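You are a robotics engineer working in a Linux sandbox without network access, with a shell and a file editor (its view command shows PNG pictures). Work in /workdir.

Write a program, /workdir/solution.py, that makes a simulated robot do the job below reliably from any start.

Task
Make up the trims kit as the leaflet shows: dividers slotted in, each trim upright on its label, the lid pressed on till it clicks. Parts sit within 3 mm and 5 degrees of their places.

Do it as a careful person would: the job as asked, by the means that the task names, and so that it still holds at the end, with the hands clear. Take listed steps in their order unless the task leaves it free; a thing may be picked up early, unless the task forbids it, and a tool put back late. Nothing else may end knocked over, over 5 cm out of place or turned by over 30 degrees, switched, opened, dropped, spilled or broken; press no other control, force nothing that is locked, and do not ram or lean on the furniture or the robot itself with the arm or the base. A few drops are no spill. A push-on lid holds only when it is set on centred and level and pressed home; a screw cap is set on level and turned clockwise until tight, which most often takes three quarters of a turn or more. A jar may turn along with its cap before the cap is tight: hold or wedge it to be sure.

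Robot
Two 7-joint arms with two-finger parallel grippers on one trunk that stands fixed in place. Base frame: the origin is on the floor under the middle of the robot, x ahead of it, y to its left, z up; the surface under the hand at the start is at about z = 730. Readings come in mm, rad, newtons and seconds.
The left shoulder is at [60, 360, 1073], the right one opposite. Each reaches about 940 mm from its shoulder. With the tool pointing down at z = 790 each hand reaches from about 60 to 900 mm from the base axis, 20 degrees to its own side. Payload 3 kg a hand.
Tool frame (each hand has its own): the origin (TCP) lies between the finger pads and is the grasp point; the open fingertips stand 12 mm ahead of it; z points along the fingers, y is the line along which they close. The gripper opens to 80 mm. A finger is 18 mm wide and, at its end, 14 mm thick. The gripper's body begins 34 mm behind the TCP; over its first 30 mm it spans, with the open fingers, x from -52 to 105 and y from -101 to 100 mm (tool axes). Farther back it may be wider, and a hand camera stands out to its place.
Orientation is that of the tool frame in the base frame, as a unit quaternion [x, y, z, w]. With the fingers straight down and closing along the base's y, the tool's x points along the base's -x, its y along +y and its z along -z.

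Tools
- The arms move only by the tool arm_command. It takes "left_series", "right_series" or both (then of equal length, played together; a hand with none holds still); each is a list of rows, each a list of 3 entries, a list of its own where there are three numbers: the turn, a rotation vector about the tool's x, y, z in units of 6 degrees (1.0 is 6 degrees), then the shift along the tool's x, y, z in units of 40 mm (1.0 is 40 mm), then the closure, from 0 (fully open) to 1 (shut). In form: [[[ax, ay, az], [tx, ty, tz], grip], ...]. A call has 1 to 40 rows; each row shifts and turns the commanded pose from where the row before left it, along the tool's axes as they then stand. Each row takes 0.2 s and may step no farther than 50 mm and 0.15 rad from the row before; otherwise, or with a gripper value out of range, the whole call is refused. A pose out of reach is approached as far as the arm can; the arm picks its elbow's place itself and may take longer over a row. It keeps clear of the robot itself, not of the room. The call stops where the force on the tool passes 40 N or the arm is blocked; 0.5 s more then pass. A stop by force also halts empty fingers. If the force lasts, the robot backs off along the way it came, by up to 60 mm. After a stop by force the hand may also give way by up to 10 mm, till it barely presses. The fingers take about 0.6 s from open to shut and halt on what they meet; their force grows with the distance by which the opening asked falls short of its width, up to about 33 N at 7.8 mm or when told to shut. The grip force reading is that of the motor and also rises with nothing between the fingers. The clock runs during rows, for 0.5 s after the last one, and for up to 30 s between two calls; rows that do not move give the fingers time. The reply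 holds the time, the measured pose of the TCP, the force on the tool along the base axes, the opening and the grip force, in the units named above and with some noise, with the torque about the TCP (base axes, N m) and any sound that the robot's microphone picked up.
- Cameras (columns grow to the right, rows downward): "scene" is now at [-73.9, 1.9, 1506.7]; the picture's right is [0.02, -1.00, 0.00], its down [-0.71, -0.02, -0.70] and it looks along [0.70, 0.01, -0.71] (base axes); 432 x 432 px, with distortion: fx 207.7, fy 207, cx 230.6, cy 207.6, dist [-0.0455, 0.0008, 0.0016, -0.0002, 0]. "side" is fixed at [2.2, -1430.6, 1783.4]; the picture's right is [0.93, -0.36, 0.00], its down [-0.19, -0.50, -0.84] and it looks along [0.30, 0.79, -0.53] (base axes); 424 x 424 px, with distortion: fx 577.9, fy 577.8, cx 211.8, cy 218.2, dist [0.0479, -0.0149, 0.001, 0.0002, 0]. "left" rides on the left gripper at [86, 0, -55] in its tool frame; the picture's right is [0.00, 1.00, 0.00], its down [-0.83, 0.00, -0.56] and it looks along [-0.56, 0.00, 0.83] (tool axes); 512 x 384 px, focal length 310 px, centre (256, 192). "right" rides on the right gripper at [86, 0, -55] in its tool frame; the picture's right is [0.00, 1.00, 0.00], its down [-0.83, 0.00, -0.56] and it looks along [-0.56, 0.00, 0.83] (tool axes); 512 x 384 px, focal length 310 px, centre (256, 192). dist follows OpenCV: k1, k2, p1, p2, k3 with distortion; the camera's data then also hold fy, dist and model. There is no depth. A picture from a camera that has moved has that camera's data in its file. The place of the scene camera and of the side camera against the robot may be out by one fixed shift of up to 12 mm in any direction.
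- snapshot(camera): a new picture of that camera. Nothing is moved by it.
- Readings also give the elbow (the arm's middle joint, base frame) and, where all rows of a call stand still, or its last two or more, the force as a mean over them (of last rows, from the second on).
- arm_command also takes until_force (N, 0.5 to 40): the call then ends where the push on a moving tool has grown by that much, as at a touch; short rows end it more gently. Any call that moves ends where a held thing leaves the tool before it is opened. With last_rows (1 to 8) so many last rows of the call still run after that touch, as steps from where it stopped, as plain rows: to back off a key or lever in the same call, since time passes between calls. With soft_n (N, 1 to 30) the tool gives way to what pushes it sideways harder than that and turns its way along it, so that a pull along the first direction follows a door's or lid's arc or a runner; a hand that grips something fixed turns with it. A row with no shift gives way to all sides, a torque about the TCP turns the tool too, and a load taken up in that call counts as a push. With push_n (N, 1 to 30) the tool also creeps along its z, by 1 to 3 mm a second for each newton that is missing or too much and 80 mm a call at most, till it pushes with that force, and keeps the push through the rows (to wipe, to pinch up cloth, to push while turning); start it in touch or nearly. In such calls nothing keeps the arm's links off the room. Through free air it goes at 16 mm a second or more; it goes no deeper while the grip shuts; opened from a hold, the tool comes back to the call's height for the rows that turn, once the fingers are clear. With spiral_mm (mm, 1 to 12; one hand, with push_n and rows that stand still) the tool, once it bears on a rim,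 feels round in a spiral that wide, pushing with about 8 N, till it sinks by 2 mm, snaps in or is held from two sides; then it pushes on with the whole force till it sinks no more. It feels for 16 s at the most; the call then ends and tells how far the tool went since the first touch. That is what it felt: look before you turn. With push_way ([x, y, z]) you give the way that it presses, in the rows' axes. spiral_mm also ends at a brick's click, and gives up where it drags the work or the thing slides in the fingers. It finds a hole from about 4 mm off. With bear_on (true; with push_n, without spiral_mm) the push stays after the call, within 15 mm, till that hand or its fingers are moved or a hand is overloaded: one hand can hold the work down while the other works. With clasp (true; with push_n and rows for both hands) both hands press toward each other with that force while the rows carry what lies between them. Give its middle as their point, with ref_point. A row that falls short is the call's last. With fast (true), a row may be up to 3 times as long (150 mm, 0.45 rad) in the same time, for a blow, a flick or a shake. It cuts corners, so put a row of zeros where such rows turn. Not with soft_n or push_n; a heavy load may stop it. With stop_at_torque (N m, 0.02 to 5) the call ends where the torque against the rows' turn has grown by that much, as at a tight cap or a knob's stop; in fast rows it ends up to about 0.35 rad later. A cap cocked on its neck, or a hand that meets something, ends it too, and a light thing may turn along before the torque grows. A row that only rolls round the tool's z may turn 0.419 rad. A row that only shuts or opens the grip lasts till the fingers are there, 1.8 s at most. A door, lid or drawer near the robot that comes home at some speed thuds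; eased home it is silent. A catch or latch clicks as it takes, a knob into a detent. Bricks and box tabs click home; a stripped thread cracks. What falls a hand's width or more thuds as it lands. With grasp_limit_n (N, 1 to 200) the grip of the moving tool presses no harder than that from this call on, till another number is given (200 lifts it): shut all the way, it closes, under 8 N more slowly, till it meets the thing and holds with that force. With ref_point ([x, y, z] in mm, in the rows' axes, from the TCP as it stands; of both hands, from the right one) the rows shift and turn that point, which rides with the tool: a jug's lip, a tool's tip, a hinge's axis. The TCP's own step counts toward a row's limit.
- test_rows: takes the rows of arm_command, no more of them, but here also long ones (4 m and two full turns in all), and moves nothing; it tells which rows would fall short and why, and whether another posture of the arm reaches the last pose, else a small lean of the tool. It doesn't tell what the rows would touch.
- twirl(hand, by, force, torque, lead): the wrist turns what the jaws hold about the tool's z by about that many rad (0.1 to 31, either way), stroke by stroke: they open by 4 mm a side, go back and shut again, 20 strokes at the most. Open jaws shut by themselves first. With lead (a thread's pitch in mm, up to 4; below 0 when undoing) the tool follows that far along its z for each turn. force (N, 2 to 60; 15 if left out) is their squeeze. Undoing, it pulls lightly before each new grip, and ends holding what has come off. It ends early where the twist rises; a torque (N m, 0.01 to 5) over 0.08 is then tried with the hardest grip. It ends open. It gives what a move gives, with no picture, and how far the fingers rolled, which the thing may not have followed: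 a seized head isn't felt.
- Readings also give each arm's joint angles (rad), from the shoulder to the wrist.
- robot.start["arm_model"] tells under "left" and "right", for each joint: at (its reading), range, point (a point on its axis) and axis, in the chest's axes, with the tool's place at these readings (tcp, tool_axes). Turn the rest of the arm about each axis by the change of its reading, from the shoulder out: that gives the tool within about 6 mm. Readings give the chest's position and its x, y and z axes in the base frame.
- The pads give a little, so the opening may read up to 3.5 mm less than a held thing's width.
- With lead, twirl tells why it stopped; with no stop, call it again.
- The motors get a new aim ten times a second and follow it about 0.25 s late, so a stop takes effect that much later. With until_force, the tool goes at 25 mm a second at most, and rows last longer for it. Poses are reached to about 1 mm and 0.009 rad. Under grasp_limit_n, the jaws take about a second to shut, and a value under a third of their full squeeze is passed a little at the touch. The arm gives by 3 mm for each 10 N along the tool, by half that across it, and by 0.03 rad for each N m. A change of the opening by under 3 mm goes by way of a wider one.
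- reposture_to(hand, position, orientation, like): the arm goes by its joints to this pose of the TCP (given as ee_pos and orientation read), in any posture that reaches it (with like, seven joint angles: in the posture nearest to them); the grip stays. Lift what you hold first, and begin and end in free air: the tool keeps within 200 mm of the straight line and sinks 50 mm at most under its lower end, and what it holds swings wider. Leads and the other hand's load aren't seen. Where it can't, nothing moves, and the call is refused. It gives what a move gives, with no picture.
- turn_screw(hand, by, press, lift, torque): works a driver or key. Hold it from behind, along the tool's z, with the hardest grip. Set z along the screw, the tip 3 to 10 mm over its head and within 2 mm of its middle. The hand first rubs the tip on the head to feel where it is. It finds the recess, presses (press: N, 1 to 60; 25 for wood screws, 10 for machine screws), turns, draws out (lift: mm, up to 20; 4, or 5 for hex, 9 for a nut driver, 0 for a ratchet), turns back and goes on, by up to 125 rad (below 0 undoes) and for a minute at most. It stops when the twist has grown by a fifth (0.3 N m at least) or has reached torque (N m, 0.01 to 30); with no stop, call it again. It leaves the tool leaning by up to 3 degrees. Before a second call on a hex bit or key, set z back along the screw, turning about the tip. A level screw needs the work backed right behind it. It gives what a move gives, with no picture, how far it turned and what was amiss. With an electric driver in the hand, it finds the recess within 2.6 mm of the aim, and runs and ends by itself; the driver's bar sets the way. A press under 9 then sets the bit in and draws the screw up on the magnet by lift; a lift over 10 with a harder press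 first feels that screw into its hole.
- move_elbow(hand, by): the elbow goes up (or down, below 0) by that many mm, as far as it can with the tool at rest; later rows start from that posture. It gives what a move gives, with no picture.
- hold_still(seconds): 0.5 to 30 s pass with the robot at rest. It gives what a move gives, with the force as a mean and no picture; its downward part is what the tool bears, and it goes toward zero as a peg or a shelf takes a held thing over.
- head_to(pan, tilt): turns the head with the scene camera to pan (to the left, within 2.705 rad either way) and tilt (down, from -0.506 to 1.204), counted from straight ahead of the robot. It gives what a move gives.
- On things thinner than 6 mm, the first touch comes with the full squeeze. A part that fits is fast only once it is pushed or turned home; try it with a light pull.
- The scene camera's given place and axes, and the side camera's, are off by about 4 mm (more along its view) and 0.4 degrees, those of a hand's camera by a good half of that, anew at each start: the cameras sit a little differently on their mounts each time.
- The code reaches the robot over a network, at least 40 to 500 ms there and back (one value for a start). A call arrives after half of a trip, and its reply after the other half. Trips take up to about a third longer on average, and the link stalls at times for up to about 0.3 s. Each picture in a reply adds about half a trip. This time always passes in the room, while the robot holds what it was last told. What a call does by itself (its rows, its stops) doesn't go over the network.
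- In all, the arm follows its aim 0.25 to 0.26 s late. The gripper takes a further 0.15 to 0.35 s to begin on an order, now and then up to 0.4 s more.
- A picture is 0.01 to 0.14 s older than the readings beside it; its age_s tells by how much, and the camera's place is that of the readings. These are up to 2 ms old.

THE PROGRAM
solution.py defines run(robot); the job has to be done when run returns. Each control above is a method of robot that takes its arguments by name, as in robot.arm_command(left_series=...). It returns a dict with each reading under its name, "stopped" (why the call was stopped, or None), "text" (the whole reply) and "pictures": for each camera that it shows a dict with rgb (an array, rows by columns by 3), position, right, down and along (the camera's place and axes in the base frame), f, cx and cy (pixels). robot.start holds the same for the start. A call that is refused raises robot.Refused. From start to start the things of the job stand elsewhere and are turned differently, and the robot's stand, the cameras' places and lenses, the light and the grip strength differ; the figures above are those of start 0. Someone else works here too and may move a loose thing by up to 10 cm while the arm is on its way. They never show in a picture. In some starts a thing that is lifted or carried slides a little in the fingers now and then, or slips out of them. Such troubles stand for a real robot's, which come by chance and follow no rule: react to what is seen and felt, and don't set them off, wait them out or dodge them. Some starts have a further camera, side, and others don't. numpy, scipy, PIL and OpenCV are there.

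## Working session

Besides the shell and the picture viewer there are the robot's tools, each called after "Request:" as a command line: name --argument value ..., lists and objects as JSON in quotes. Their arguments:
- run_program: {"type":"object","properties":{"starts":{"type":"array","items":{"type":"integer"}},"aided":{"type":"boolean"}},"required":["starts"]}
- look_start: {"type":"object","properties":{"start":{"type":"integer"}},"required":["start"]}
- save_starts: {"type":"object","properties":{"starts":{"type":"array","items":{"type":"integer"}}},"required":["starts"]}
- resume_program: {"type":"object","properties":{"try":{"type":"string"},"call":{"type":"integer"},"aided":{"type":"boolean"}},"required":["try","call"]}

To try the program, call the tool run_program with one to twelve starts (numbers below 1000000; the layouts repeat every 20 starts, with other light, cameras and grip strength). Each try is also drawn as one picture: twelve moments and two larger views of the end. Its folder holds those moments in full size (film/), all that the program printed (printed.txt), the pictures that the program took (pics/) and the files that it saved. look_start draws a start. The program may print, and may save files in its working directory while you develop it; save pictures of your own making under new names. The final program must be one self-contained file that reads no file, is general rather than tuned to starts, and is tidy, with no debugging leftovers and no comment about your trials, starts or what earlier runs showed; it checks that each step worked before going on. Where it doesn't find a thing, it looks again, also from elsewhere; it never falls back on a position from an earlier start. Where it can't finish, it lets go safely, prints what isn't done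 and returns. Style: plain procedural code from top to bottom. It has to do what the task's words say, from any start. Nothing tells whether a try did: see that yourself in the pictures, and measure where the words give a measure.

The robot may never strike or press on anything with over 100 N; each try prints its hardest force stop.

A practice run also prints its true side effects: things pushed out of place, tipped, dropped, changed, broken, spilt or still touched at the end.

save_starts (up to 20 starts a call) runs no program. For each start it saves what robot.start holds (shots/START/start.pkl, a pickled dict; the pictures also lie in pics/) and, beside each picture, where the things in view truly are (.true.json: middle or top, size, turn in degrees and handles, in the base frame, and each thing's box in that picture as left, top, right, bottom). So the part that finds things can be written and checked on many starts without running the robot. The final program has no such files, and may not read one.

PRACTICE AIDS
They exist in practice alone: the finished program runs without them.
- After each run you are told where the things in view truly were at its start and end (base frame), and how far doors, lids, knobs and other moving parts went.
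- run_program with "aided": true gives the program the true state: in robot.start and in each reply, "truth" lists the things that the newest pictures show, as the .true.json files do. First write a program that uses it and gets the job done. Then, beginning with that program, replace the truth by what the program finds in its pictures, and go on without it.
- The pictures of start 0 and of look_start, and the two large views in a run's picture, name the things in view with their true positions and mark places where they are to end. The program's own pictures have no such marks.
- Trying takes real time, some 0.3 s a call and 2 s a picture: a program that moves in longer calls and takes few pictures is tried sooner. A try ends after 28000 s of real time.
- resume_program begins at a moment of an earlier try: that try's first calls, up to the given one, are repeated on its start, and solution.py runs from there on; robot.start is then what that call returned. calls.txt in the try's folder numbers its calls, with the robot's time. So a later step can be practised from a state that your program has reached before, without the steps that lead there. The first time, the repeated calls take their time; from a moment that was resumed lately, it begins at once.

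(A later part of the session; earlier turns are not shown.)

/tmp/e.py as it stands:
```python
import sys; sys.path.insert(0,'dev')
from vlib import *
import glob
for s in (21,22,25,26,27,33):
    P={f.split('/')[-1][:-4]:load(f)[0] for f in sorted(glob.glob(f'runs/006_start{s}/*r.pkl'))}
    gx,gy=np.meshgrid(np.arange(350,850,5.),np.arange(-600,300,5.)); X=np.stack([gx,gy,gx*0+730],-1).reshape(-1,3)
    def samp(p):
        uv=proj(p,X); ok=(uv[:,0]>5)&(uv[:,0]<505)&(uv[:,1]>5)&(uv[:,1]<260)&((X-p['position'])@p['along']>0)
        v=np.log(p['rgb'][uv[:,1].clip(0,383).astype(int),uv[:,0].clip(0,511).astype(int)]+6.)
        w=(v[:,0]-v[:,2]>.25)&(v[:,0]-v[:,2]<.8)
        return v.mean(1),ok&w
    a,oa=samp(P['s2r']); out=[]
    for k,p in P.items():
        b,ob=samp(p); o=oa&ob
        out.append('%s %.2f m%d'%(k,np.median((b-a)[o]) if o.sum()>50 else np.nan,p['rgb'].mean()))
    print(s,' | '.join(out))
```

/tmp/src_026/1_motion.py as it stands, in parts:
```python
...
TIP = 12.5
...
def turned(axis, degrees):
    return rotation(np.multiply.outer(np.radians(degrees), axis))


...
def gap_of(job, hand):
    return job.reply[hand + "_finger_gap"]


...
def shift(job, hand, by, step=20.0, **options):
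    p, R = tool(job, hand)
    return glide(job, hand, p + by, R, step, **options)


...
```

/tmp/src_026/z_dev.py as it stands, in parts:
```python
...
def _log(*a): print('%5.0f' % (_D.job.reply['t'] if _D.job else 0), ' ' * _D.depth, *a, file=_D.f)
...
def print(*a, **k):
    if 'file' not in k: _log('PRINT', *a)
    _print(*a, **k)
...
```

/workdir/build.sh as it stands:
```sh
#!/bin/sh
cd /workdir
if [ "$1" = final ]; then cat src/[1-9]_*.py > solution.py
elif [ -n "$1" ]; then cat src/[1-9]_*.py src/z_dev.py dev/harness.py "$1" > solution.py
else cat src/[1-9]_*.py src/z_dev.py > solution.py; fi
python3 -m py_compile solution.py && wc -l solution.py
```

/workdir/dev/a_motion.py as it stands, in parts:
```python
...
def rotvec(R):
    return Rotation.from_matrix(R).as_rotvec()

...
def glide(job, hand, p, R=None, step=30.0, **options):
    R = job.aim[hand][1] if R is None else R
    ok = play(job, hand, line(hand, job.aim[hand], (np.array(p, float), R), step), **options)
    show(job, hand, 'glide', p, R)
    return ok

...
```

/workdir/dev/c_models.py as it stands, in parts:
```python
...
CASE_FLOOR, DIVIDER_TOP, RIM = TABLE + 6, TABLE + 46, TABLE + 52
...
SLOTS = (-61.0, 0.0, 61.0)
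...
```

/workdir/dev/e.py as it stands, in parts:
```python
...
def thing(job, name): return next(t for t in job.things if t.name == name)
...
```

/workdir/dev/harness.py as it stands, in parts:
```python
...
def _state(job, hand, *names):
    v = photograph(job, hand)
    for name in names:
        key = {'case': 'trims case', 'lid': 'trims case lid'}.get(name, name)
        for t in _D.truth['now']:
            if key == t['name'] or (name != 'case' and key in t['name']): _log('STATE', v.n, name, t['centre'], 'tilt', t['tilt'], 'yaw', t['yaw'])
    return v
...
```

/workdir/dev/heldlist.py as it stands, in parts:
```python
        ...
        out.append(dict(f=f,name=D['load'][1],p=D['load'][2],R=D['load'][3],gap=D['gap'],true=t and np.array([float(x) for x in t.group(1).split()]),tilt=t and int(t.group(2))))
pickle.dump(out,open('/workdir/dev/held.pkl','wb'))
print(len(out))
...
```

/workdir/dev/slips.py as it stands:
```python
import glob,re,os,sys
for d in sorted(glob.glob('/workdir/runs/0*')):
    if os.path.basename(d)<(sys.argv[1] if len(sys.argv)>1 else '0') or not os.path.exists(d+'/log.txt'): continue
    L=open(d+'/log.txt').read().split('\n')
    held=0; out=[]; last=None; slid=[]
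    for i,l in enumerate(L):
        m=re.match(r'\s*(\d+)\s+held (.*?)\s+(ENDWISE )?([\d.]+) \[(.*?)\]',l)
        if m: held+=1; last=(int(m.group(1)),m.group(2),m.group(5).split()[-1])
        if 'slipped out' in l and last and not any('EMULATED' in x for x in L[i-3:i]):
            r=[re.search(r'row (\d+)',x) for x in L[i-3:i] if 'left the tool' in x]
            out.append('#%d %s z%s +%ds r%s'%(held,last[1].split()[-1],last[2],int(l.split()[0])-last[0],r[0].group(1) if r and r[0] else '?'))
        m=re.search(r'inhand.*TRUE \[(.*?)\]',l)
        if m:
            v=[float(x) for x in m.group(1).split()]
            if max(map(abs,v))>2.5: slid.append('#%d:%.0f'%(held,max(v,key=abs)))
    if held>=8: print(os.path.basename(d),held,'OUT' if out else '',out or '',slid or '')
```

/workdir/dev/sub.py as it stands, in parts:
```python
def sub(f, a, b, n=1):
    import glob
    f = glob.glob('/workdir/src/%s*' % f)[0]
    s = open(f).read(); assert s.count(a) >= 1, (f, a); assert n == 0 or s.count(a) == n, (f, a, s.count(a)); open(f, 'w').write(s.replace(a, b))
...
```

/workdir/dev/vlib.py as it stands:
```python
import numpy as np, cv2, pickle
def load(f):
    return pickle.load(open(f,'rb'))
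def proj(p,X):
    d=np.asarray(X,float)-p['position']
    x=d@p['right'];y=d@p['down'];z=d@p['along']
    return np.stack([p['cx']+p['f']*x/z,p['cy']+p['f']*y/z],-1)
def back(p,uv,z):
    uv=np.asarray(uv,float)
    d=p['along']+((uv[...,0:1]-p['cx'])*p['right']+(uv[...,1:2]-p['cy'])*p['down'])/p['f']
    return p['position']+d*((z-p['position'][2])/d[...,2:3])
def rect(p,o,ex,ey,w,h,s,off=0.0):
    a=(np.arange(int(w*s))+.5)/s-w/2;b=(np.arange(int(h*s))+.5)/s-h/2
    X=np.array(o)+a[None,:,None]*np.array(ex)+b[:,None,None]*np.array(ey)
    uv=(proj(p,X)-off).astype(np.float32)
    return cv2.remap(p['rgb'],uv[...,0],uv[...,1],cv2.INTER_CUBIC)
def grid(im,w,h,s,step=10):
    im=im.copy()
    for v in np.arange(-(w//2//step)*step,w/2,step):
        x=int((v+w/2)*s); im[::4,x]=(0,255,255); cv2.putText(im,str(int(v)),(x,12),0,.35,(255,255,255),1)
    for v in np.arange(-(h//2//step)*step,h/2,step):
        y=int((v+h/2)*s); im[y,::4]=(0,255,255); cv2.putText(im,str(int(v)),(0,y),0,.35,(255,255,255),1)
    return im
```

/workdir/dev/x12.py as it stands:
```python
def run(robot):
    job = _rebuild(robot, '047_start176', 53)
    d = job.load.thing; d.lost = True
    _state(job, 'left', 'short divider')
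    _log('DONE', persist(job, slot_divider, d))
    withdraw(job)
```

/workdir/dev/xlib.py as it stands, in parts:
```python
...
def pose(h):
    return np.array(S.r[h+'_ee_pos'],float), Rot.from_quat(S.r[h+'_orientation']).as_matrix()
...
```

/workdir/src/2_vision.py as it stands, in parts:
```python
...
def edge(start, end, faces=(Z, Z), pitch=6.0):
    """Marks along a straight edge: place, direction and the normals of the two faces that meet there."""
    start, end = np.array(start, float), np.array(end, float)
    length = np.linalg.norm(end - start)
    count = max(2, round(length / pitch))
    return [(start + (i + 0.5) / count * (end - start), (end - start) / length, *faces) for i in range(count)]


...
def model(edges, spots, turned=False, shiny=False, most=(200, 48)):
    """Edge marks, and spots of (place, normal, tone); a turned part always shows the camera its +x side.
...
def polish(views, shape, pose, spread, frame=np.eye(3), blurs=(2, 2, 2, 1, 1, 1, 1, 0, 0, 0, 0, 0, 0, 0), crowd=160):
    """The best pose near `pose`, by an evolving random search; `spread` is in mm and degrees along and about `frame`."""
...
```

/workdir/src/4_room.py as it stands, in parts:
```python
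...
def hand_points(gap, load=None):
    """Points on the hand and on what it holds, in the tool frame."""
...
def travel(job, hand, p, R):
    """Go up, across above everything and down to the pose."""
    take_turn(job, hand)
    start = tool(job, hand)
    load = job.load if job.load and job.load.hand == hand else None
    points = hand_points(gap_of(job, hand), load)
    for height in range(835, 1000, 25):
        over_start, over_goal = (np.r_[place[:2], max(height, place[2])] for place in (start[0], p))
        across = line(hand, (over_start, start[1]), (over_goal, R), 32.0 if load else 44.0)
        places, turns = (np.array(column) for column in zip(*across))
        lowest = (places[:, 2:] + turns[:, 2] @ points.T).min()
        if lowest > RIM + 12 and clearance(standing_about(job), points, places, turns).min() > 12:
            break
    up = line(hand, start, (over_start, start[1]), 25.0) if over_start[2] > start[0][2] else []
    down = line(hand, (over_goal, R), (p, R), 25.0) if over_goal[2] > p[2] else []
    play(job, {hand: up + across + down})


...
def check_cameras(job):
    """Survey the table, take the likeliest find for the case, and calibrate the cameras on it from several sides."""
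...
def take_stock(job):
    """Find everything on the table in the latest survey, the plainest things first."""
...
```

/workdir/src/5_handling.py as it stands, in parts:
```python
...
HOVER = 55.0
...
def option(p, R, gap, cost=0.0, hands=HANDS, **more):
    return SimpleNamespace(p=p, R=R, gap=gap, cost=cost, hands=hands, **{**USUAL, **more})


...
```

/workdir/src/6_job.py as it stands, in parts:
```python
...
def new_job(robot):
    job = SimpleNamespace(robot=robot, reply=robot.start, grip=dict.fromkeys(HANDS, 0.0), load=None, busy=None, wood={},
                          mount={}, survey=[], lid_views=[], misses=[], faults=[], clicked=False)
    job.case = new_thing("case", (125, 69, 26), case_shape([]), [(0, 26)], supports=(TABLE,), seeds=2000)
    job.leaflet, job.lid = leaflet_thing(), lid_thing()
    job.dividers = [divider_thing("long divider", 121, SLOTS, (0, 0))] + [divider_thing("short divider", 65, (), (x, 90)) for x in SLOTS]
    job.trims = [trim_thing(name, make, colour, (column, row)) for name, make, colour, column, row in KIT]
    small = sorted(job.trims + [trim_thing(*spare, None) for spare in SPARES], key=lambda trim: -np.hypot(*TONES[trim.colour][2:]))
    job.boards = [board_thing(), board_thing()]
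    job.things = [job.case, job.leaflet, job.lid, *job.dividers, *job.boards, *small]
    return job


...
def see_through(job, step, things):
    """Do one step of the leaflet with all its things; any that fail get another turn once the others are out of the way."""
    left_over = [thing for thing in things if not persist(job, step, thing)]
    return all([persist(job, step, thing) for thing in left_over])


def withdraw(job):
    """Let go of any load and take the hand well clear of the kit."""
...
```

```bash
cd /workdir; cat > dev/heldfit.py <<'E'
import sys,time; sys.path.insert(0,'/workdir/dev')
from e import *
H=[o for o in pickle.load(open('/workdir/dev/held.pkl','rb')) if 'divider' in o['name'] and o['true'] is not None and o['gap']<10 and np.abs(o['true']).max()<50 and o['tilt']!=26 and o['f'][14:17]>='022']
def edge_on(L, notches):
    rim=[(3-L,-20),(-L,-17),(-L,17),(3.2-L,20),(L-3.2,20),(L,17),(L,-17),(L-3,-20)]
    edges=[];spots=[]
    for (x0,z0),(x1,z1),face in (((-L,-17),(-L,17),-X),((3.2-L,20),(L-3.2,20),Z),((L,17),(L,-17),X)):
        edges+=[m for y in (1.5,-1.5) for m in edge((x0,y,z0),(x1,y,z1),(face,face),4)]
        edges+=[m for x,z in ((x0,z0),(x1,z1)) for m in edge((x,-1.1,z),(x,1.1,z),(face,face),0.5)]
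        spots+=[(m[0],face,'cream') for m in edge((x0,0,z0),(x1,0,z1),pitch=8)]
    edges+=[m for x in notches for s in (1,-1) for m in edge((x+s*4.1,-1.1,20),(x+s*4.1,1.1,20),pitch=0.5)]
    return model(edges,spots)
M={'short divider':edge_on(65,()),'long divider':edge_on(121,SLOTS)}
def fitit(job,v):
    load=job.load; p,R=v.tool
    shape=M[load.thing.name] if MODE=='new' else load.thing.shape
    fits=[]
    for pitch,down in ((0,0),(0,8),(10,3),(-10,3),(22,8),(-22,8)):
        T=turned(Y,pitch)
        fits.append(polish([v],shape,(p+R@(T@load.p+down*Z),R@T@load.R),(3,0.5,3,1,4,0.4),R,(2,2,2,1,1,1,1,0,0,0,0,0,0,0)))
    return fits
MODE=sys.argv[1]
rng=np.random.default_rng(1)
for o in H:
    L=65 if 'short' in o['name'] else 121
    droop=o['true'][2]+L*np.sin(np.radians(o['tilt']))
    if droop<8 and rng.random()>0.07: continue
    run,n=o['f'].split('/')[-2],int(o['f'][-7:-4])
    try: job,v=load(run,n,False)
    except Exception as e: continue
    t=time.time(); fits=fitit(job,v); p,R=v.tool
    def desc(f):
        q=R.T@(f.p-p)-job.load.p; a=np.degrees(rotvec(R.T@f.R@job.load.R.T))[1]
        return '%s %5.1f droop %5.1f e%.2f s%.2f'%(q,a,q[2]+L*abs(np.sin(np.radians(a))),f.edges,f.share)
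    b=max(fits,key=lambda f:f.edges)
    print(run,n,o['name'][:5],'x%.0f'%o['p'][0],'TRUE',o['true'],o['tilt'],'droop %.0f'%droop,'|',desc(b),'| first',desc(fits[0])[-24:])
E
(python3 dev/heldfit.py new > /tmp/new.txt 2>&1 &  python3 dev/heldfit.py old > /tmp/old.txt 2>&1; wait); cat /tmp/new.txt
```

```text
022_start17 27 short x-13 TRUE [-0.4 -0.4 -0. ] 0 droop 0 | [-1.2 -0.1  3.6]   2.0 droop   5.9 e0.77 s0.31 | first  droop   4.3 e0.74 s0.32
022_start53 22 short x-13 TRUE [ 1.1 -0.6 -0.1] 0 droop -0 | [ 1.6  0.2 -2.3]  -1.8 droop  -0.2 e0.70 s0.31 | first  droop  -0.2 e0.70 s0.31
023_start32 1 short x-14 TRUE [ 0.7 -0.5  0.2] 0 droop 0 | [-1.4 -0.1  5.9]   3.0 droop   9.3 e0.77 s0.31 | first  droop   3.7 e0.73 s0.32
025_start32 23 short x-18 TRUE [5.2 0.3 4.7] 4 droop 9 | [4.7 0.  8.4]   6.1 droop  15.3 e0.79 s0.31 | first  droop   4.4 e0.74 s0.32
025_start32 25 short x-14 TRUE [ 1.6 -0.5  4.8] 4 droop 9 | [2.9 0.  6.4]  10.8 droop  18.7 e0.87 s0.27 | first  droop   4.7 e0.78 s0.32
025_start32 27 short x-10 TRUE [-2.2  0.1  4.7] 5 droop 10 | [-1.5  0.2  8.1]  11.6 droop  21.1 e0.89 s0.27 | first  droop   4.0 e0.80 s0.32
026_start40 24 short x-13 TRUE [-0.1 -0.2  6. ] 5 droop 12 | [ 1.8 -0.   7.9]  12.1 droop  21.6 e0.97 s0.26 | first  droop   3.3 e0.94 s0.32
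026_start41 30 short x-14 TRUE [-0.   0.   0.3] 0 droop 0 | [-0.   0.1  5.3]   8.2 droop  14.6 e0.86 s0.27 | first  droop   0.5 e0.85 s0.31
026_start42 29 short x-14 TRUE [2.1 0.2 6.9] 5 droop 13 | [ 3.   0.1 -1.6]  -3.9 droop   2.9 e0.79 s0.32 | first  droop   2.9 e0.79 s0.32
026_start45 20 long  x0 TRUE [0.5 0.1 0.6] 0 droop 1 | [-2.2  0.1  2.2]  -1.7 droop   5.7 e0.78 s0.17 | first  droop   2.5 e0.76 s0.17
026_start47 24 short x-13 TRUE [ 1.4  0.3 -0.5] 0 droop -0 | [ 0.6 -0.2  5.1]   8.4 droop  14.6 e0.82 s0.29 | first  droop   3.2 e0.76 s0.32
028_start49 24 short x-13 TRUE [ 0.9 -0.5  0.4] 0 droop 0 | [-0.3  0.2  3.3]  -0.2 droop   3.6 e0.71 s0.32 | first  droop   3.3 e0.71 s0.32
033_start0 33 short x-14 TRUE [-8.7  1.6 27.6] 33 droop 63 | [-3.8 -0.4  3.2] -12.9 droop  17.7 e0.60 s0.36 | first  droop  17.7 e0.60 s0.36
033_start0 34 short x-14 TRUE [-9.   2.  27.1] 33 droop 63 | [-3.3 -0.5  2.1] -13.0 droop  16.8 e0.57 s0.36 | first  droop  16.7 e0.57 s0.36
033_start0 62 short x-13 TRUE [ 1.8 -0.1  0.4] 0 droop 0 | [ 1.9  0.4 -3.1]  -7.6 droop   5.5 e0.92 s0.34 | first  droop   5.5 e0.92 s0.34
033_start0 78 short x-13 TRUE [ 2.2  0.4 13.3] 9 droop 23 | [1.6 0.4 8.7]   0.9 droop   9.7 e0.73 s0.36 | first  droop   5.3 e0.72 s0.34
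033_start0 79 short x-13 TRUE [ 3.   0.  14.6] 12 droop 28 | [ 3.   0.5 12.9]  11.3 droop  25.6 e0.99 s0.32 | first  droop   7.0 e0.97 s0.34
033_start0 81 short x-13 TRUE [ 2.6  0.5 14. ] 12 droop 28 | [ 2.6  0.2 17.5]  13.7 droop  32.9 e0.81 s0.34 | first  droop   7.2 e0.79 s0.34
033_start0 82 short x-13 TRUE [ 3.1  0.3 14.6] 12 droop 28 | [ 1.9  0.8 10. ]   2.5 droop  12.9 e0.80 s0.36 | first  droop   5.9 e0.65 s0.34
033_start0 84 short x-14 TRUE [ 3.5 -0.2 14.8] 12 droop 28 | [ 2.8  0.3 18.2]  13.9 droop  33.9 e0.77 s0.34 | first  droop   6.3 e0.69 s0.34
033_start10 23 long  x-26 TRUE [1.  0.2 9.1] 7 droop 24 | [ 2.1 -0.6  6.1]  11.1 droop  29.4 e0.70 s0.12 | first  droop   4.6 e0.67 s0.13
033_start10 42 short x-14 TRUE [-0.4 -0.   0.3] 0 droop 0 | [ 5.1 -0.2 17.3]  27.2 droop  47.0 e0.77 s0.18 | first  droop   6.8 e0.76 s0.32
034_start13 38 short x-29 TRUE [-0.   0.6 -0.8] 0 droop -1 | [0.8 0.3 2.1]   6.9 droop   9.9 e0.75 s0.18 | first  droop   0.2 e0.69 s0.20
035_start65 26 short x-14 TRUE [-0.4 -0.4  0.6] 0 droop 1 | [-1.4  0.   3.2]   1.8 droop   5.3 e0.82 s0.31 | first  droop   5.3 e0.82 s0.31
035_start68 26 short x-13 TRUE [1.  0.1 4.3] 4 droop 9 | [ 1.3 -0.2  8.4]  11.6 droop  21.4 e0.74 s0.29 | first  droop   4.8 e0.72 s0.34
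035_start69 20 long  x0 TRUE [ 0.7  0.4 -0.7] 0 droop -1 | [-0.6  0.3  0.6]  -0.6 droop   1.8 e0.77 s0.17 | first  droop   1.8 e0.77 s0.17
036_start69 24 short x-13 TRUE [ 1.4 -0.5  2.9] 2 droop 5 | [ 1.4  0.1 -1. ]  -3.9 droop   3.4 e0.80 s0.32 | first  droop   8.1 e0.79 s0.31
036_start74 31 short x13 TRUE [ 0.8 -0.1  0.4] 1 droop 2 | [0.3 0.6 3.6]   0.3 droop   4.0 e0.78 s0.44 | first  droop   3.7 e0.78 s0.44
036_start75 26 short x-13 TRUE [ 0.3 -0.2  0.4] 0 droop 0 | [ 6.1 -0.2 16.3]  27.3 droop  46.1 e0.75 s0.17 | first  droop   1.3 e0.62 s0.29
036_start77 23 short x-13 TRUE [0.8 0.3 0.5] 0 droop 0 | [0.7 0.1 5.7]   8.4 droop  15.2 e0.75 s0.29 | first  droop  15.2 e0.75 s0.29
036_start77 27 short x-13 TRUE [ 0.2  0.3 -0.2] 0 droop -0 | [-1.1 -0.   3.4]   2.2 droop   5.8 e0.76 s0.31 | first  droop   5.3 e0.71 s0.32
038_start84 23 long  x27 TRUE [-0.4 -0.5  5.1] 3 droop 11 | [ 0.5  0.5 -0.8]  -9.0 droop  18.1 e0.76 s0.15 | first  droop  18.1 e0.76 s0.15
038_start84 25 long  x26 TRUE [ 1.2 -0.6  4. ] 4 droop 12 | [ 2.   0.4 -0.5]  -7.3 droop  15.0 e0.80 s0.15 | first  droop  15.0 e0.80 s0.15
038_start90 27 short x-14 TRUE [-0.8 -0.2 -0.7] 1 droop 0 | [ 1.  -0.1 -3. ]  -0.2 droop  -2.7 e0.59 s0.29 | first  droop  -2.7 e0.59 s0.29
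038_start93 24 short x-13 TRUE [ 0.9 -0.2  5.2] 3 droop 9 | [ 0.7 -0.1  7.2]   2.2 droop   9.6 e0.86 s0.32 | first  droop   7.7 e0.85 s0.34
038_start99 28 short x-14 TRUE [-0.4 -0.1  0.2] 0 droop 0 | [-0.2 -0.3  0.2]   0.8 droop   1.1 e0.68 s0.31 | first  droop   1.1 e0.68 s0.31
039_start101 20 long  x-1 TRUE [-0.4  0.3  0.3] 0 droop 0 | [-1.7 -0.3  1.2]  -0.8 droop   2.9 e0.70 s0.17 | first  droop   2.9 e0.70 s0.17
039_start102 25 short x-14 TRUE [ 0.9 -0.6  9.8] 3 droop 13 | [1.1 0.3 9. ]   1.4 droop  10.7 e0.85 s0.34 | first  droop   9.6 e0.84 s0.34
039_start102 28 short x-14 TRUE [-0.5  0.1  0. ] 0 droop 0 | [ 3.9  0.1 12.8]  22.3 droop  37.5 e0.81 s0.18 | first  droop   1.8 e0.73 s0.31
039_start113 22 short x-14 TRUE [1.7 0.4 2.5] 2 droop 5 | [ 2.8  0.5 -2.8]  -6.1 droop   4.1 e0.83 s0.34 | first  droop   4.1 e0.83 s0.34
041_start120 24 short x-14 TRUE [-0.6  0.4  0.1] 0 droop 0 | [-0.9  0.3  7.4]   9.0 droop  17.6 e0.83 s0.27 | first  droop   4.9 e0.72 s0.32
041_start120 26 short x-14 TRUE [-0.5  0.4 -0.4] 0 droop -0 | [-0.1  0.3  4.5]   7.9 droop  13.5 e0.86 s0.27 | first  droop   3.9 e0.79 s0.32
041_start122 26 short x-13 TRUE [0.9 0.2 0.4] 0 droop 0 | [0.9 0.2 3.2]   7.1 droop  11.2 e0.75 s0.27 | first  droop  -2.6 e0.74 s0.29
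041_start123 24 short x-14 TRUE [ 0.1  0.3 -0.6] 0 droop -1 | [ 0.8  0.  -2.4]  -0.6 droop  -1.8 e0.81 s0.31 | first  droop  -2.0 e0.81 s0.31
041_start123 31 short x15 TRUE [0.2 0.1 0.1] 0 droop 0 | [ 6.9 -0.2 -0.2]  -1.2 droop   1.2 e1.04 s0.25 | first  droop  -0.8 e1.04 s0.42
041_start124 20 long  x-1 TRUE [ 0.7 -0.4  0.3] 0 droop 0 | [ 1.  -0.2  0.1]  -0.4 droop   0.8 e0.75 s0.17 | first  droop   0.8 e0.75 s0.17
042_start131 24 short x-13 TRUE [ 0.5 -0.4  0.1] 0 droop 0 | [ 0.9  0.1 -3.8]  -7.5 droop   4.7 e0.72 s0.32 | first  droop   1.1 e0.70 s0.31
042_start132 20 long  x0 TRUE [-0.1 -0.5 -0.3] 0 droop -0 | [-1.2  0.1  2. ]  -0.1 droop   2.2 e0.71 s0.17 | first  droop   2.2 e0.71 s0.17
044_start141 26 short x-14 TRUE [0.7 0.1 6.5] 6 droop 13 | [ 1.2 -0.2 15. ]  15.8 droop  32.7 e0.79 s0.29 | first  droop   2.9 e0.77 s0.32
044_start141 28 short x-14 TRUE [ 0.8 -0.1  7. ] 6 droop 14 | [ 1.2 -0.1 15.3]  16.0 droop  33.2 e0.82 s0.29 | first  droop   2.2 e0.79 s0.32
044_start141 31 short x-14 TRUE [1.3 0.4 3.9] 4 droop 8 | [ 3.   0.1 -4.9]  -7.5 droop   3.6 e0.79 s0.32 | first  droop   5.7 e0.78 s0.34
044_start156 24 short x-14 TRUE [1.6 0.2 4.2] 4 droop 9 | [1.  0.  5.6]   5.2 droop  11.4 e0.67 s0.31 | first  droop  10.2 e0.55 s0.30
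044_start159 25 short x-14 TRUE [0.5 0.1 5.7] 4 droop 10 | [ 1.6 -0.  10.3]  12.7 droop  24.6 e0.88 s0.29 | first  droop   4.5 e0.72 s0.32
044_start161 25 short x-13 TRUE [0.8 0.3 5.6] 5 droop 11 | [ 1.6 -0.2  2.6]   4.6 droop   7.8 e0.74 s0.29 | first  droop   2.5 e0.73 s0.32
044_start165 22 short x-14 TRUE [-0.4 -0.2  0.3] 0 droop 0 | [-1.1 -0.   2.7]   1.6 droop   4.5 e0.84 s0.31 | first  droop   4.5 e0.84 s0.31
044_start179 26 short x-14 TRUE [-0.3  0.7 -0. ] 0 droop 0 | [ 4.9 -0.2 13.4]  24.1 droop  39.9 e0.70 s0.17 | first  droop   4.4 e0.68 s0.29
046_start141 23 long  x96 TRUE [-0.2  0.5  0.5] 0 droop 0 | [-3.8  0.1  2.6]   2.9 droop   8.8 e1.00 s0.17 | first  droop   8.8 e1.00 s0.17
046_start157 23 long  x26 TRUE [-0.9 -0.2  4.9] 4 droop 13 | [-1.8 -0.   2.7]  -9.6 droop  22.9 e0.87 s0.16 | first  droop  22.9 e0.87 s0.16
046_start157 25 long  x27 TRUE [-1.5 -0.   4. ] 4 droop 12 | [-2.7 -0.1  2.5] -10.0 droop  23.4 e0.83 s0.16 | first  droop  23.0 e0.83 s0.16
046_start178 40 short x28 TRUE [ 0.  -0.2 -0.8] 2 droop 1 | [-1.4 -0.   2. ]  -1.5 droop   3.6 e1.01 s0.22 | first  droop   3.4 e1.01 s0.22
047_start141 36 short x-28 TRUE [ 0.1 -0.2 -0.2] 1 droop 1 | [-0.6  0.5 -2.7]  -7.8 droop   6.1 e0.79 s0.27 | first  droop   6.9 e0.79 s0.27
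047_start151 58 short x29 TRUE [-0.6 -0.6  3.5] 4 droop 8 | [-2.9  0.2  7. ]   1.0 droop   8.1 e0.95 s0.25 | first  droop   7.6 e0.94 s0.25
047_start174 38 long  x14 TRUE [-0.   0.4 -0.3] 0 droop -0 | [0.8 0.  3.7]   2.4 droop   8.9 e0.91 s0.19 | first  droop   5.5 e0.90 s0.19
049_start183 26 short x-13 TRUE [ 0.4  0.3 -0.1] 0 droop -0 | [-0.1 -0.1  1.6]  -0.4 droop   2.0 e0.61 s0.31 | first  droop   2.0 e0.61 s0.31
049_start194 22 long  x-0 TRUE [0.1 0.3 0.4] 0 droop 0 | [-1.   0.  -0.2]  -1.9 droop   3.7 e0.83 s0.18 | first  droop   3.7 e0.83 s0.18
049_start194 28 short x-13 TRUE [ 1.5 -0.3  6. ] 6 droop 13 | [ 1.3 -0.2  6.4]   6.3 droop  13.6 e0.75 s0.31 | first  droop  13.6 e0.75 s0.31
049_start194 31 short x-13 TRUE [-0.1 -0.   3.6] 4 droop 8 | [-0.5 -0.2  7.4]   5.6 droop  13.7 e0.82 s0.31 | first  droop  13.3 e0.68 s0.29
```

```bash
cd /workdir; python3 - <<'E'
import numpy as np
from scipy.optimize import least_squares
def v(x,z):
    x-=86; z+=55
    return 191.5+309.7*(-0.8262*x-0.5634*z)/(-0.5634*x+0.8262*z)
P=[(65,17),(65,-17),(61.8,-20),(-61.8,-20)]
def vs(c):
    a=np.radians(c[2]); return np.array([v(c[0]+x*np.cos(a)+z*np.sin(a),c[1]-x*np.sin(a)+z*np.cos(a)) for x,z in P])
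print('nominal',vs([-13.5,15,0]))
off=np.mean(np.array([116,179,205])-vs([-13.5,15,0])[:3])
s=least_squares(lambda c:vs(c)+off-[112,229,255,329],[-15,30,20]); print(s.x,s.fun)
a=np.radians(s.x[2]); print('lowest',s.x[1]+63*np.sin(a)+20*np.cos(a),'top at +9',s.x[1]-20/np.cos(a)-(9-s.x[0])*np.tan(a),'at -9',s.x[1]-20/np.cos(a)-(-9-s.x[0])*np.tan(a))
E
python3 dev/slips.py 022 | grep OUT | cut -c1-170; grep -c "caught on" runs/0{35,36,38,39,41,42,44,46,49}*/log.txt runs/050*/printed.txt | grep -v ":0"
```

```text
nominal [121.93402324 184.8564234  206.24346002 437.72990608]
[-9.51293456 34.22983852 24.25538547] [-0.51369058  3.34996511 -3.1228848   0.31578624]
lowest 78.34499393107266 top at +9 3.951799440860116 at -9 12.06224351059527
022_start17 16 OUT ['#7 spool z19.5 +2s r7', '#11 tin z19.3 +2s r8'] ['#3:-4', '#16:3']
022_start53 15 OUT ['#13 roll z20.8 +4s r17'] ['#15:3']
026_start41 14 OUT ['#7 spool z20.2 +10s r?'] ['#1:3', '#2:3', '#4:4', '#4:4']
026_start42 9 OUT ['#6 tube z14. +2s r6'] ['#1:-61', '#3:7', '#8:4']
026_start45 17 OUT ['#6 spool z8. +7s r12', '#17 roll z22.1 +3s r15'] ['#8:3']
029_start61 15 OUT ['#8 spool z14.1 +12s r?'] 
032_start9 9 OUT ['#2 divider z6.7 +4s r11'] 
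034_start7 15 OUT ['#5 divider z7.6 +4s r6'] ['#12:4', '#12:4']
035_start68 16 OUT ['#9 spool z20. +3s r8'] ['#4:4']
036_start72 15 OUT ['#10 tin z6.4 +3s r?'] 
036_start74 17 OUT ['#3 divider z15.3 +4s r14', '#7 spool z19.9 +5s r17', '#15 roll z21.4 +3s r7'] ['#16:3', '#17:5', '#17:5', '#17:4']
036_start76 15 OUT ['#5 tube z18.6 +4s r10'] 
038_start84 24 OUT ['#1 divider z15.4 +4s r8'] ['#2:5', '#2:4', '#9:3', '#19:4']
038_start90 23 OUT ['#7 tube z13.3 +3s r?', '#21 roll z7. +9s r?'] ['#1:4']
039_start101 28 OUT ['#13 spool z8.3 +31s r4', '#17 spool z8.2 +18s r11', '#21 pot z23.9 +3s r10'] ['#2:4', '#7:4', '#7:3', '#12:5', '#12:5', '#13:5', '#14:6', '#14:5', '
039_start102 30 OUT ['#19 pot z7.8 +8s r12', '#24 roll z7.9 +4s r6'] ['#3:10', '#15:3', '#16:3', '#30:5', '#30:5', '#30:4']
039_start105 28 OUT ['#13 spool z20.7 +5s r11', '#16 tin z19.2 +6s r8', '#17 tin z19.6 +4s r10'] ['#6:3', '#6:3', '#28:6']
039_start107 24 OUT ['#2 divider z14.9 +5s r14', '#15 tin z20.3 +4s r8', '#18 pot z8.8 +3s r?'] 
040_start108 14 OUT ['#2 tin z8.6 +3s r?', '#5 tin z20.2 +14s r9'] ['#3:6', '#11:4']
040_start110 12 OUT ['#6 tin z6.4 +11s r26'] ['#5:3']
041_start120 14 OUT ['#8 spool z20.7 +4s r12'] 
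041_start122 20 OUT ['#5 tube z4.2 +3s r?', '#9 spool z11. +13s r6'] ['#12:3', '#20:4']
041_start123 18 OUT ['#4 divider z14.8 +4s r11', '#7 spool z8.1 +8s r19'] ['#18:8']
041_start126 17 OUT ['#7 spool z19.3 +5s r14'] 
042_start128 17 OUT ['#4 divider z14.8 +3s r10'] ['#10:3']
042_start130 14 OUT ['#12 roll z21.5 +4s r8'] ['#2:3']
042_start132 17 OUT ['#11 pot z6.7 +4s r?'] 
044_start153 16 OUT ['#9 spool z14.6 +6s r12'] ['#1:3']
044_start159 21 OUT ['#9 spool z13.1 +10s r27', '#12 tin z20.3 +4s r10', '#19 roll z10.8 +8s r19'] ['#1:4', '#2:6', '#8:7']
044_start162 20 OUT ['#1 divider z14. +4s r9'] ['#4:4', '#9:-3', '#12:3', '#20:8', '#20:8', '#20:8']
045_start152 11 OUT ['#3 divider z14.8 +90s r?'] 
045_start166 11 OUT ['#6 divider z10.9 +4s r8'] 
046_start141 14 OUT ['#11 divider z10.8 +4s r9', '#14 divider z10.4 +4s r14'] 
047_start171 12 OUT ['#2 divider z10.8 +18s r7'] 
047_start174 14 OUT ['#8 divider z7.5 +5s r13'] ['#3:9']
047_start175 10 OUT ['#8 divider z15.3 +4s r11'] ['#9:5', '#9:-3', '#10:-5', '#10:-7']
047_start176 9 OUT ['#8 divider z10.1 +3s r9'] ['#9:-9']
047_start177 9 OUT ['#6 divider z10.5 +3s r9'] 
049_start197 15 OUT ['#7 spool z20.2 +3s r8'] ['#2:4', '#4:3']
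runs/036_start76/log.txt:1
runs/038_start84/log.txt:1
runs/039_start107/log.txt:1
runs/044_start141/log.txt:1
runs/044_start165/log.txt:1
runs/046_start157/log.txt:1
runs/046_start167/log.txt:1
runs/046_start178/log.txt:1
runs/049_start182/log.txt:1
runs/049_start187/log.txt:1
runs/049_start194/log.txt:1
```

```bash
cd /workdir; cat dev/sub.py; grep -E "inhand|stop |let go|held|PRINT|RETRIEVE|HAND_OVER" runs/047_start175/log.txt | sed -n '20,75p' | cut -c1-150; for r in 049_start182 049_start187 049_start194 044_start165 044_start141; do echo $r; grep -B9 -A7 "caught on" runs/$r/log.txt | grep -E "inhand|stop |PRINT|let go" | cut -c1-120; done
```

```text
def sub(f, a, b, n=1):
    import glob
    f = glob.glob('/workdir/src/%s*' % f)[0]
    s = open(f).read(); assert s.count(a) >= 1, (f, a); assert n == 0 or s.count(a) == n, (f, a, s.count(a)); open(f, 'w').write(s.replace(a, b))
def between(f, a, b, new):
    import glob
    f = glob.glob('/workdir/src/%s*' % f)[0]
    s = open(f).read(); i = s.index(a); j = s.index(b, i + 1) if b else len(s); open(f, 'w').write(s[:i] + new + s[j:])
  362   RETRIEVE short divider cpu 84 wall 451
  392    stop right [437.9, -108.4, 790.5] [-0.1, -0.4, 0.0] gap 54.2
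  398    held short divider ENDWISE 38.8 [51.2  0.   9.8] pitch 161.9
  398    HAND_OVER short divider cpu 87 wall 478
  417     let go [589.6  -7.  906.4] gap 38.8 -> 60.0 [-0.3, -0.3, 0.6]
  428   inhand 41 TRUE [-0.6  0.1 -0.1] tilt 0
  436   stop left [355.0, -24.7, 770.2] [-1.1, -0.2, 0.3] gap 2.6
  439   let go [355.  -24.7 770.2] gap 2.6 -> 12.0 [-1.1, -0.2, 0.3]
  466   held short divider  2.4 [-14.    0.   14.5] pitch -0.4
  473  PRINT the short divider slipped out of the fingers; trying again
  473   RETRIEVE short divider cpu 87 wall 541
  510    held short divider ENDWISE 38.8 [52.  -0.   6.8] pitch 88.8
  510    HAND_OVER short divider cpu 90 wall 568
  528     let go [592.9  -4.2 907.1] gap 38.8 -> 60.0 [-0.4, 1.1, 0.0]
  539   inhand 46 TRUE [ 1.2 -0.  -0.3] tilt 0
  547   stop left [411.5, 0.4, 771.2] [0.0, 0.3, 1.3] gap 2.4
  550   let go [411.5   0.4 771.2] gap 2.4 -> 12.0 [0.0, 0.3, 1.3]
  574   held short divider  2.5 [-12.5   0.   15.2] pitch -0.2
  581  PRINT the short divider slipped out of the fingers; trying again
  581   RETRIEVE short divider cpu 91 wall 627
  614    held short divider  2.0 [-12.6   0.   15.3] pitch 0.1
  614   REPLY ['stopped in row 11 (right hand): the held thing left the tool; the commanded pose is now the measured one']
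  614   stop right [550.8, -186.0, 835.5] [1.2, 0.6, 0.3] gap 0.3
  618  PRINT the short divider slipped out of the fingers; trying again
  618   RETRIEVE short divider cpu 95 wall 660
  653    held short divider ENDWISE 39.1 [51.2  0.   6.6] pitch -131.3
  653    HAND_OVER short divider cpu 98 wall 689
  673     let go [490.3  -5.1 905.9] gap 39.1 -> 60.0 [0.4, -0.1, -0.3]
  691   inhand 54 TRUE [0.  0.3 0.4] tilt 1
  697   stop left [375.4, -72.8, 813.4] [-1.2, -1.2, 1.5] gap 2.2
  700   stop left [374.9, -73.8, 810.6] [0.3, -0.3, 0.9] gap 2.2
  703  PRINT the short divider caught on the case; trying again
  704   inhand 56 TRUE [ 4.9 -0.1 -0.4] tilt 1
  706   stop left [372.8, -70.0, 824.3] [0.2, -0.1, 1.0] gap 2.2
  709   stop left [372.7, -69.9, 824.2] [0.6, -0.6, 0.5] gap 2.2
  712  PRINT the short divider caught on the case; trying again
  714   inhand 58 TRUE [-0.3 -0.3 -0.4] tilt 0
  720   stop left [372.7, -67.9, 821.3] [0.3, -2.1, 0.9] gap 2.2
  721   stop left [374.7, -73.1, 810.8] [1.0, 0.0, 0.0] gap 2.2
  726  PRINT the short divider caught on the case; trying again
  727   inhand 60 TRUE [-2.7  0.3 -0. ] tilt 1
  733   stop left [372.4, -67.5, 821.5] [0.1, 1.1, 0.6] gap 2.2
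  734   stop left [371.2, -72.5, 810.9] [-0.6, -0.7, 1.0] gap 2.2
  739  PRINT the short divider caught on the case; trying again
  742   stop left [401.3, 150.7, 765.2] [0.8, 1.2, -0.1] gap 2.2
  746   let go [401.3 150.7 765.2] gap 2.2 -> 32.0 [0.8, 1.2, -0.1]
  749   RETRIEVE short divider cpu 100 wall 792
  782    held short divider  2.3 [13.2  0.  14.8] pitch 0.3
  787   inhand 65 TRUE [0.1 0.5 0.3] tilt 0
  788   stop left [365.5, -58.4, 822.9] [-0.7, 0.0, 1.0] gap 2.3
  791   stop left [366.6, -57.2, 823.2] [0.4, -0.7, 0.1] gap 2.3
  794  PRINT the short divider caught on the case; trying again
  796   inhand 67 TRUE [-4.9  0.4  0.4] tilt 0
  797   stop left [370.0, -62.5, 823.4] [0.0, -0.3, 0.9] gap 2.3
  803   stop left [365.7, -57.1, 817.7] [0.1, 0.0, -0.6] gap 2.3
  804   stop left [367.4, -58.1, 813.2] [-0.8, 1.3, -0.9] gap 2.3
049_start182
  136   inhand 22 TRUE [ 0.4 -0.1 -0.1] tilt 0
  142   stop right [635.4, -239.3, 812.1] [0.1, 0.3, -0.6] gap 2.2
  144   stop right [637.3, -240.0, 809.4] [-1.3, -0.1, -0.7] gap 2.2
  147  PRINT the short divider caught on the case; trying again
  149   inhand 24 TRUE [ 0.7  0.1 -0.1] tilt 0
  155   stop right [635.4, -237.2, 811.1] [0.2, 0.2, 0.5] gap 2.2
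  158   stop right [636.6, -239.0, 770.8] [-1.5, -0.8, -0.4] gap 2.2
  161   let go [ 636.6 -239.   770.8] gap 2.2 -> 12.0 [-1.5, -0.8, -0.4]
049_start187
  102   inhand 20 TRUE [ 0.2  0.4 -0.1] tilt 0
  107   stop right [642.9, -95.9, 810.0] [0.1, -0.2, -0.2] gap 2.6
  109   stop right [643.7, -95.8, 809.1] [0.0, -0.4, -1.0] gap 2.6
  112  PRINT the long divider caught on the case; trying again
  114   inhand 22 TRUE [-0.3 -0.2 -0.5] tilt 0
  121   stop right [644.1, -97.6, 770.8] [-1.0, -0.3, 0.3] gap 2.6
  124   let go [644.1 -97.6 770.8] gap 2.6 -> 12.0 [-1.0, -0.3, 0.3]
049_start194
  160   inhand 24 TRUE [ 0.3  0.5 -0. ] tilt 0
  166   stop right [611.4, -24.6, 810.3] [0.0, 0.4, 0.0] gap 2.4
  168   stop right [612.9, -26.5, 809.7] [-0.2, 0.7, 0.2] gap 2.4
  172  PRINT the short divider caught on the case; trying again
  173   inhand 26 TRUE [ 0.3 -0.3  0.2] tilt 0
  181   stop right [611.6, -24.9, 770.7] [0.2, -0.2, 0.5] gap 2.4
  184   let go [611.6 -24.9 770.7] gap 2.4 -> 12.0 [0.2, -0.2, 0.5]
044_start165
  189   inhand 24 TRUE [ 0.7  0.5 -0.1] tilt 0
  196   stop right [710.5, -210.3, 808.8] [-0.2, -0.2, -0.7] gap 2.5
  198   stop right [710.8, -210.2, 808.9] [0.1, 0.0, 1.1] gap 2.5
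  201  PRINT the short divider caught on the case; trying again
  203   inhand 26 TRUE [-0.5  0.2 -0.5] tilt 0
  212   stop right [710.0, -211.2, 770.9] [0.2, -0.2, 0.6] gap 2.5
  215   let go [ 710.  -211.2  770.9] gap 2.5 -> 12.0 [0.2, -0.2, 0.6]
044_start141
  197   inhand 26 TRUE [0.7 0.1 6.5] tilt 6
  202   stop right [687.5, 18.5, 813.0] [0.1, -0.1, -0.3] gap 2.2
  204   stop right [686.9, 19.2, 811.9] [-0.3, 0.7, -0.5] gap 2.2
  207  PRINT the short divider caught on the case; trying again
  208   inhand 28 TRUE [ 0.8 -0.1  7. ] tilt 6
  216   stop right [688.6, 18.4, 776.2] [0.6, 1.7, 0.2] gap 2.1
  219   let go [688.6  18.4 776.2] gap 2.1 -> 12.0 [0.6, 1.7, 0.2]
```

```bash
cd /workdir; python3 - <<'E'
import sys; sys.path.insert(0,'dev')
from sub import *
sub('4_','''    """Go up, across above everything and down to the pose."""''','''    """Go up, across above everything and down to the pose, with room for a load held off its middle to swing down."""''')
sub('4_','''    points = hand_points(gap_of(job, hand), load)
    for height in''','''    points = hand_points(gap_of(job, hand), load)
    swing = min(load.thing.half[0], 55) if load and abs(load.p[0]) > 8 else 0
    for height in''')
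sub('4_','if lowest > RIM + 12 and','if lowest > RIM + 12 + swing and')
E
cat > dev/x14.py <<'E'
_RNG = SimpleNamespace(r=None, done=[])
_grasp = grasp
def grasp(job, thing, plan):
    if thing.name != 'short divider' or any(thing is t for t in _RNG.done):
        return _grasp(job, thing, plan)
    _RNG.done.append(thing)
    pitch = _RNG.r.choice([13, 18, 24, 28, 33]); lap = _RNG.r.uniform(0.5, 4); cx = _RNG.r.uniform(-20, -9)
    a = np.radians(pitch); cz = TIP - lap + 20 / np.cos(a) + (-9 - cx) * np.tan(a)
    R = plan.R @ turned(Y, -pitch); p = thing.p - R @ (cx, 0, cz)
    _log('EMULATED HANG pitch', pitch, 'centre %.1f %.1f' % (cx, cz), 'droop %.0f' % (cz + 63 * np.sin(a) + 20 * np.cos(a) - 35))
    glide(job, plan.hand, p - HOVER * R[:, 2], R)
    _grasp(job, thing, option(p, R, plan.gap, hand=plan.hand, direct=True))
    L = job.load
    shift(job, plan.hand, 70 * Z, 10.0)
    glide(job, plan.hand, plan.p + 100 * Z, plan.R)
    L.p, L.R, L.plan = plan.R.T @ (thing.p - plan.p) * (1, 0, 1), turned(Y, -pitch) @ L.R, plan
def run(robot):
    job = new_job(robot)
    _RNG.r = np.random.default_rng(int(abs(robot.start['left_force'][0] * 1000 + robot.start['left_ee_pos'][0] * 10)))
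    check_cameras(job)
    take_stock(job)
    _log('DONE', see_through(job, slot_divider, job.dividers[:1]) and see_through(job, slot_divider, job.dividers[1:]))
    _state(job, job.busy or 'right', 'short divider', 'case')
    withdraw(job)
E
./build.sh dev/x14.py
```

```text
2068 solution.py
```

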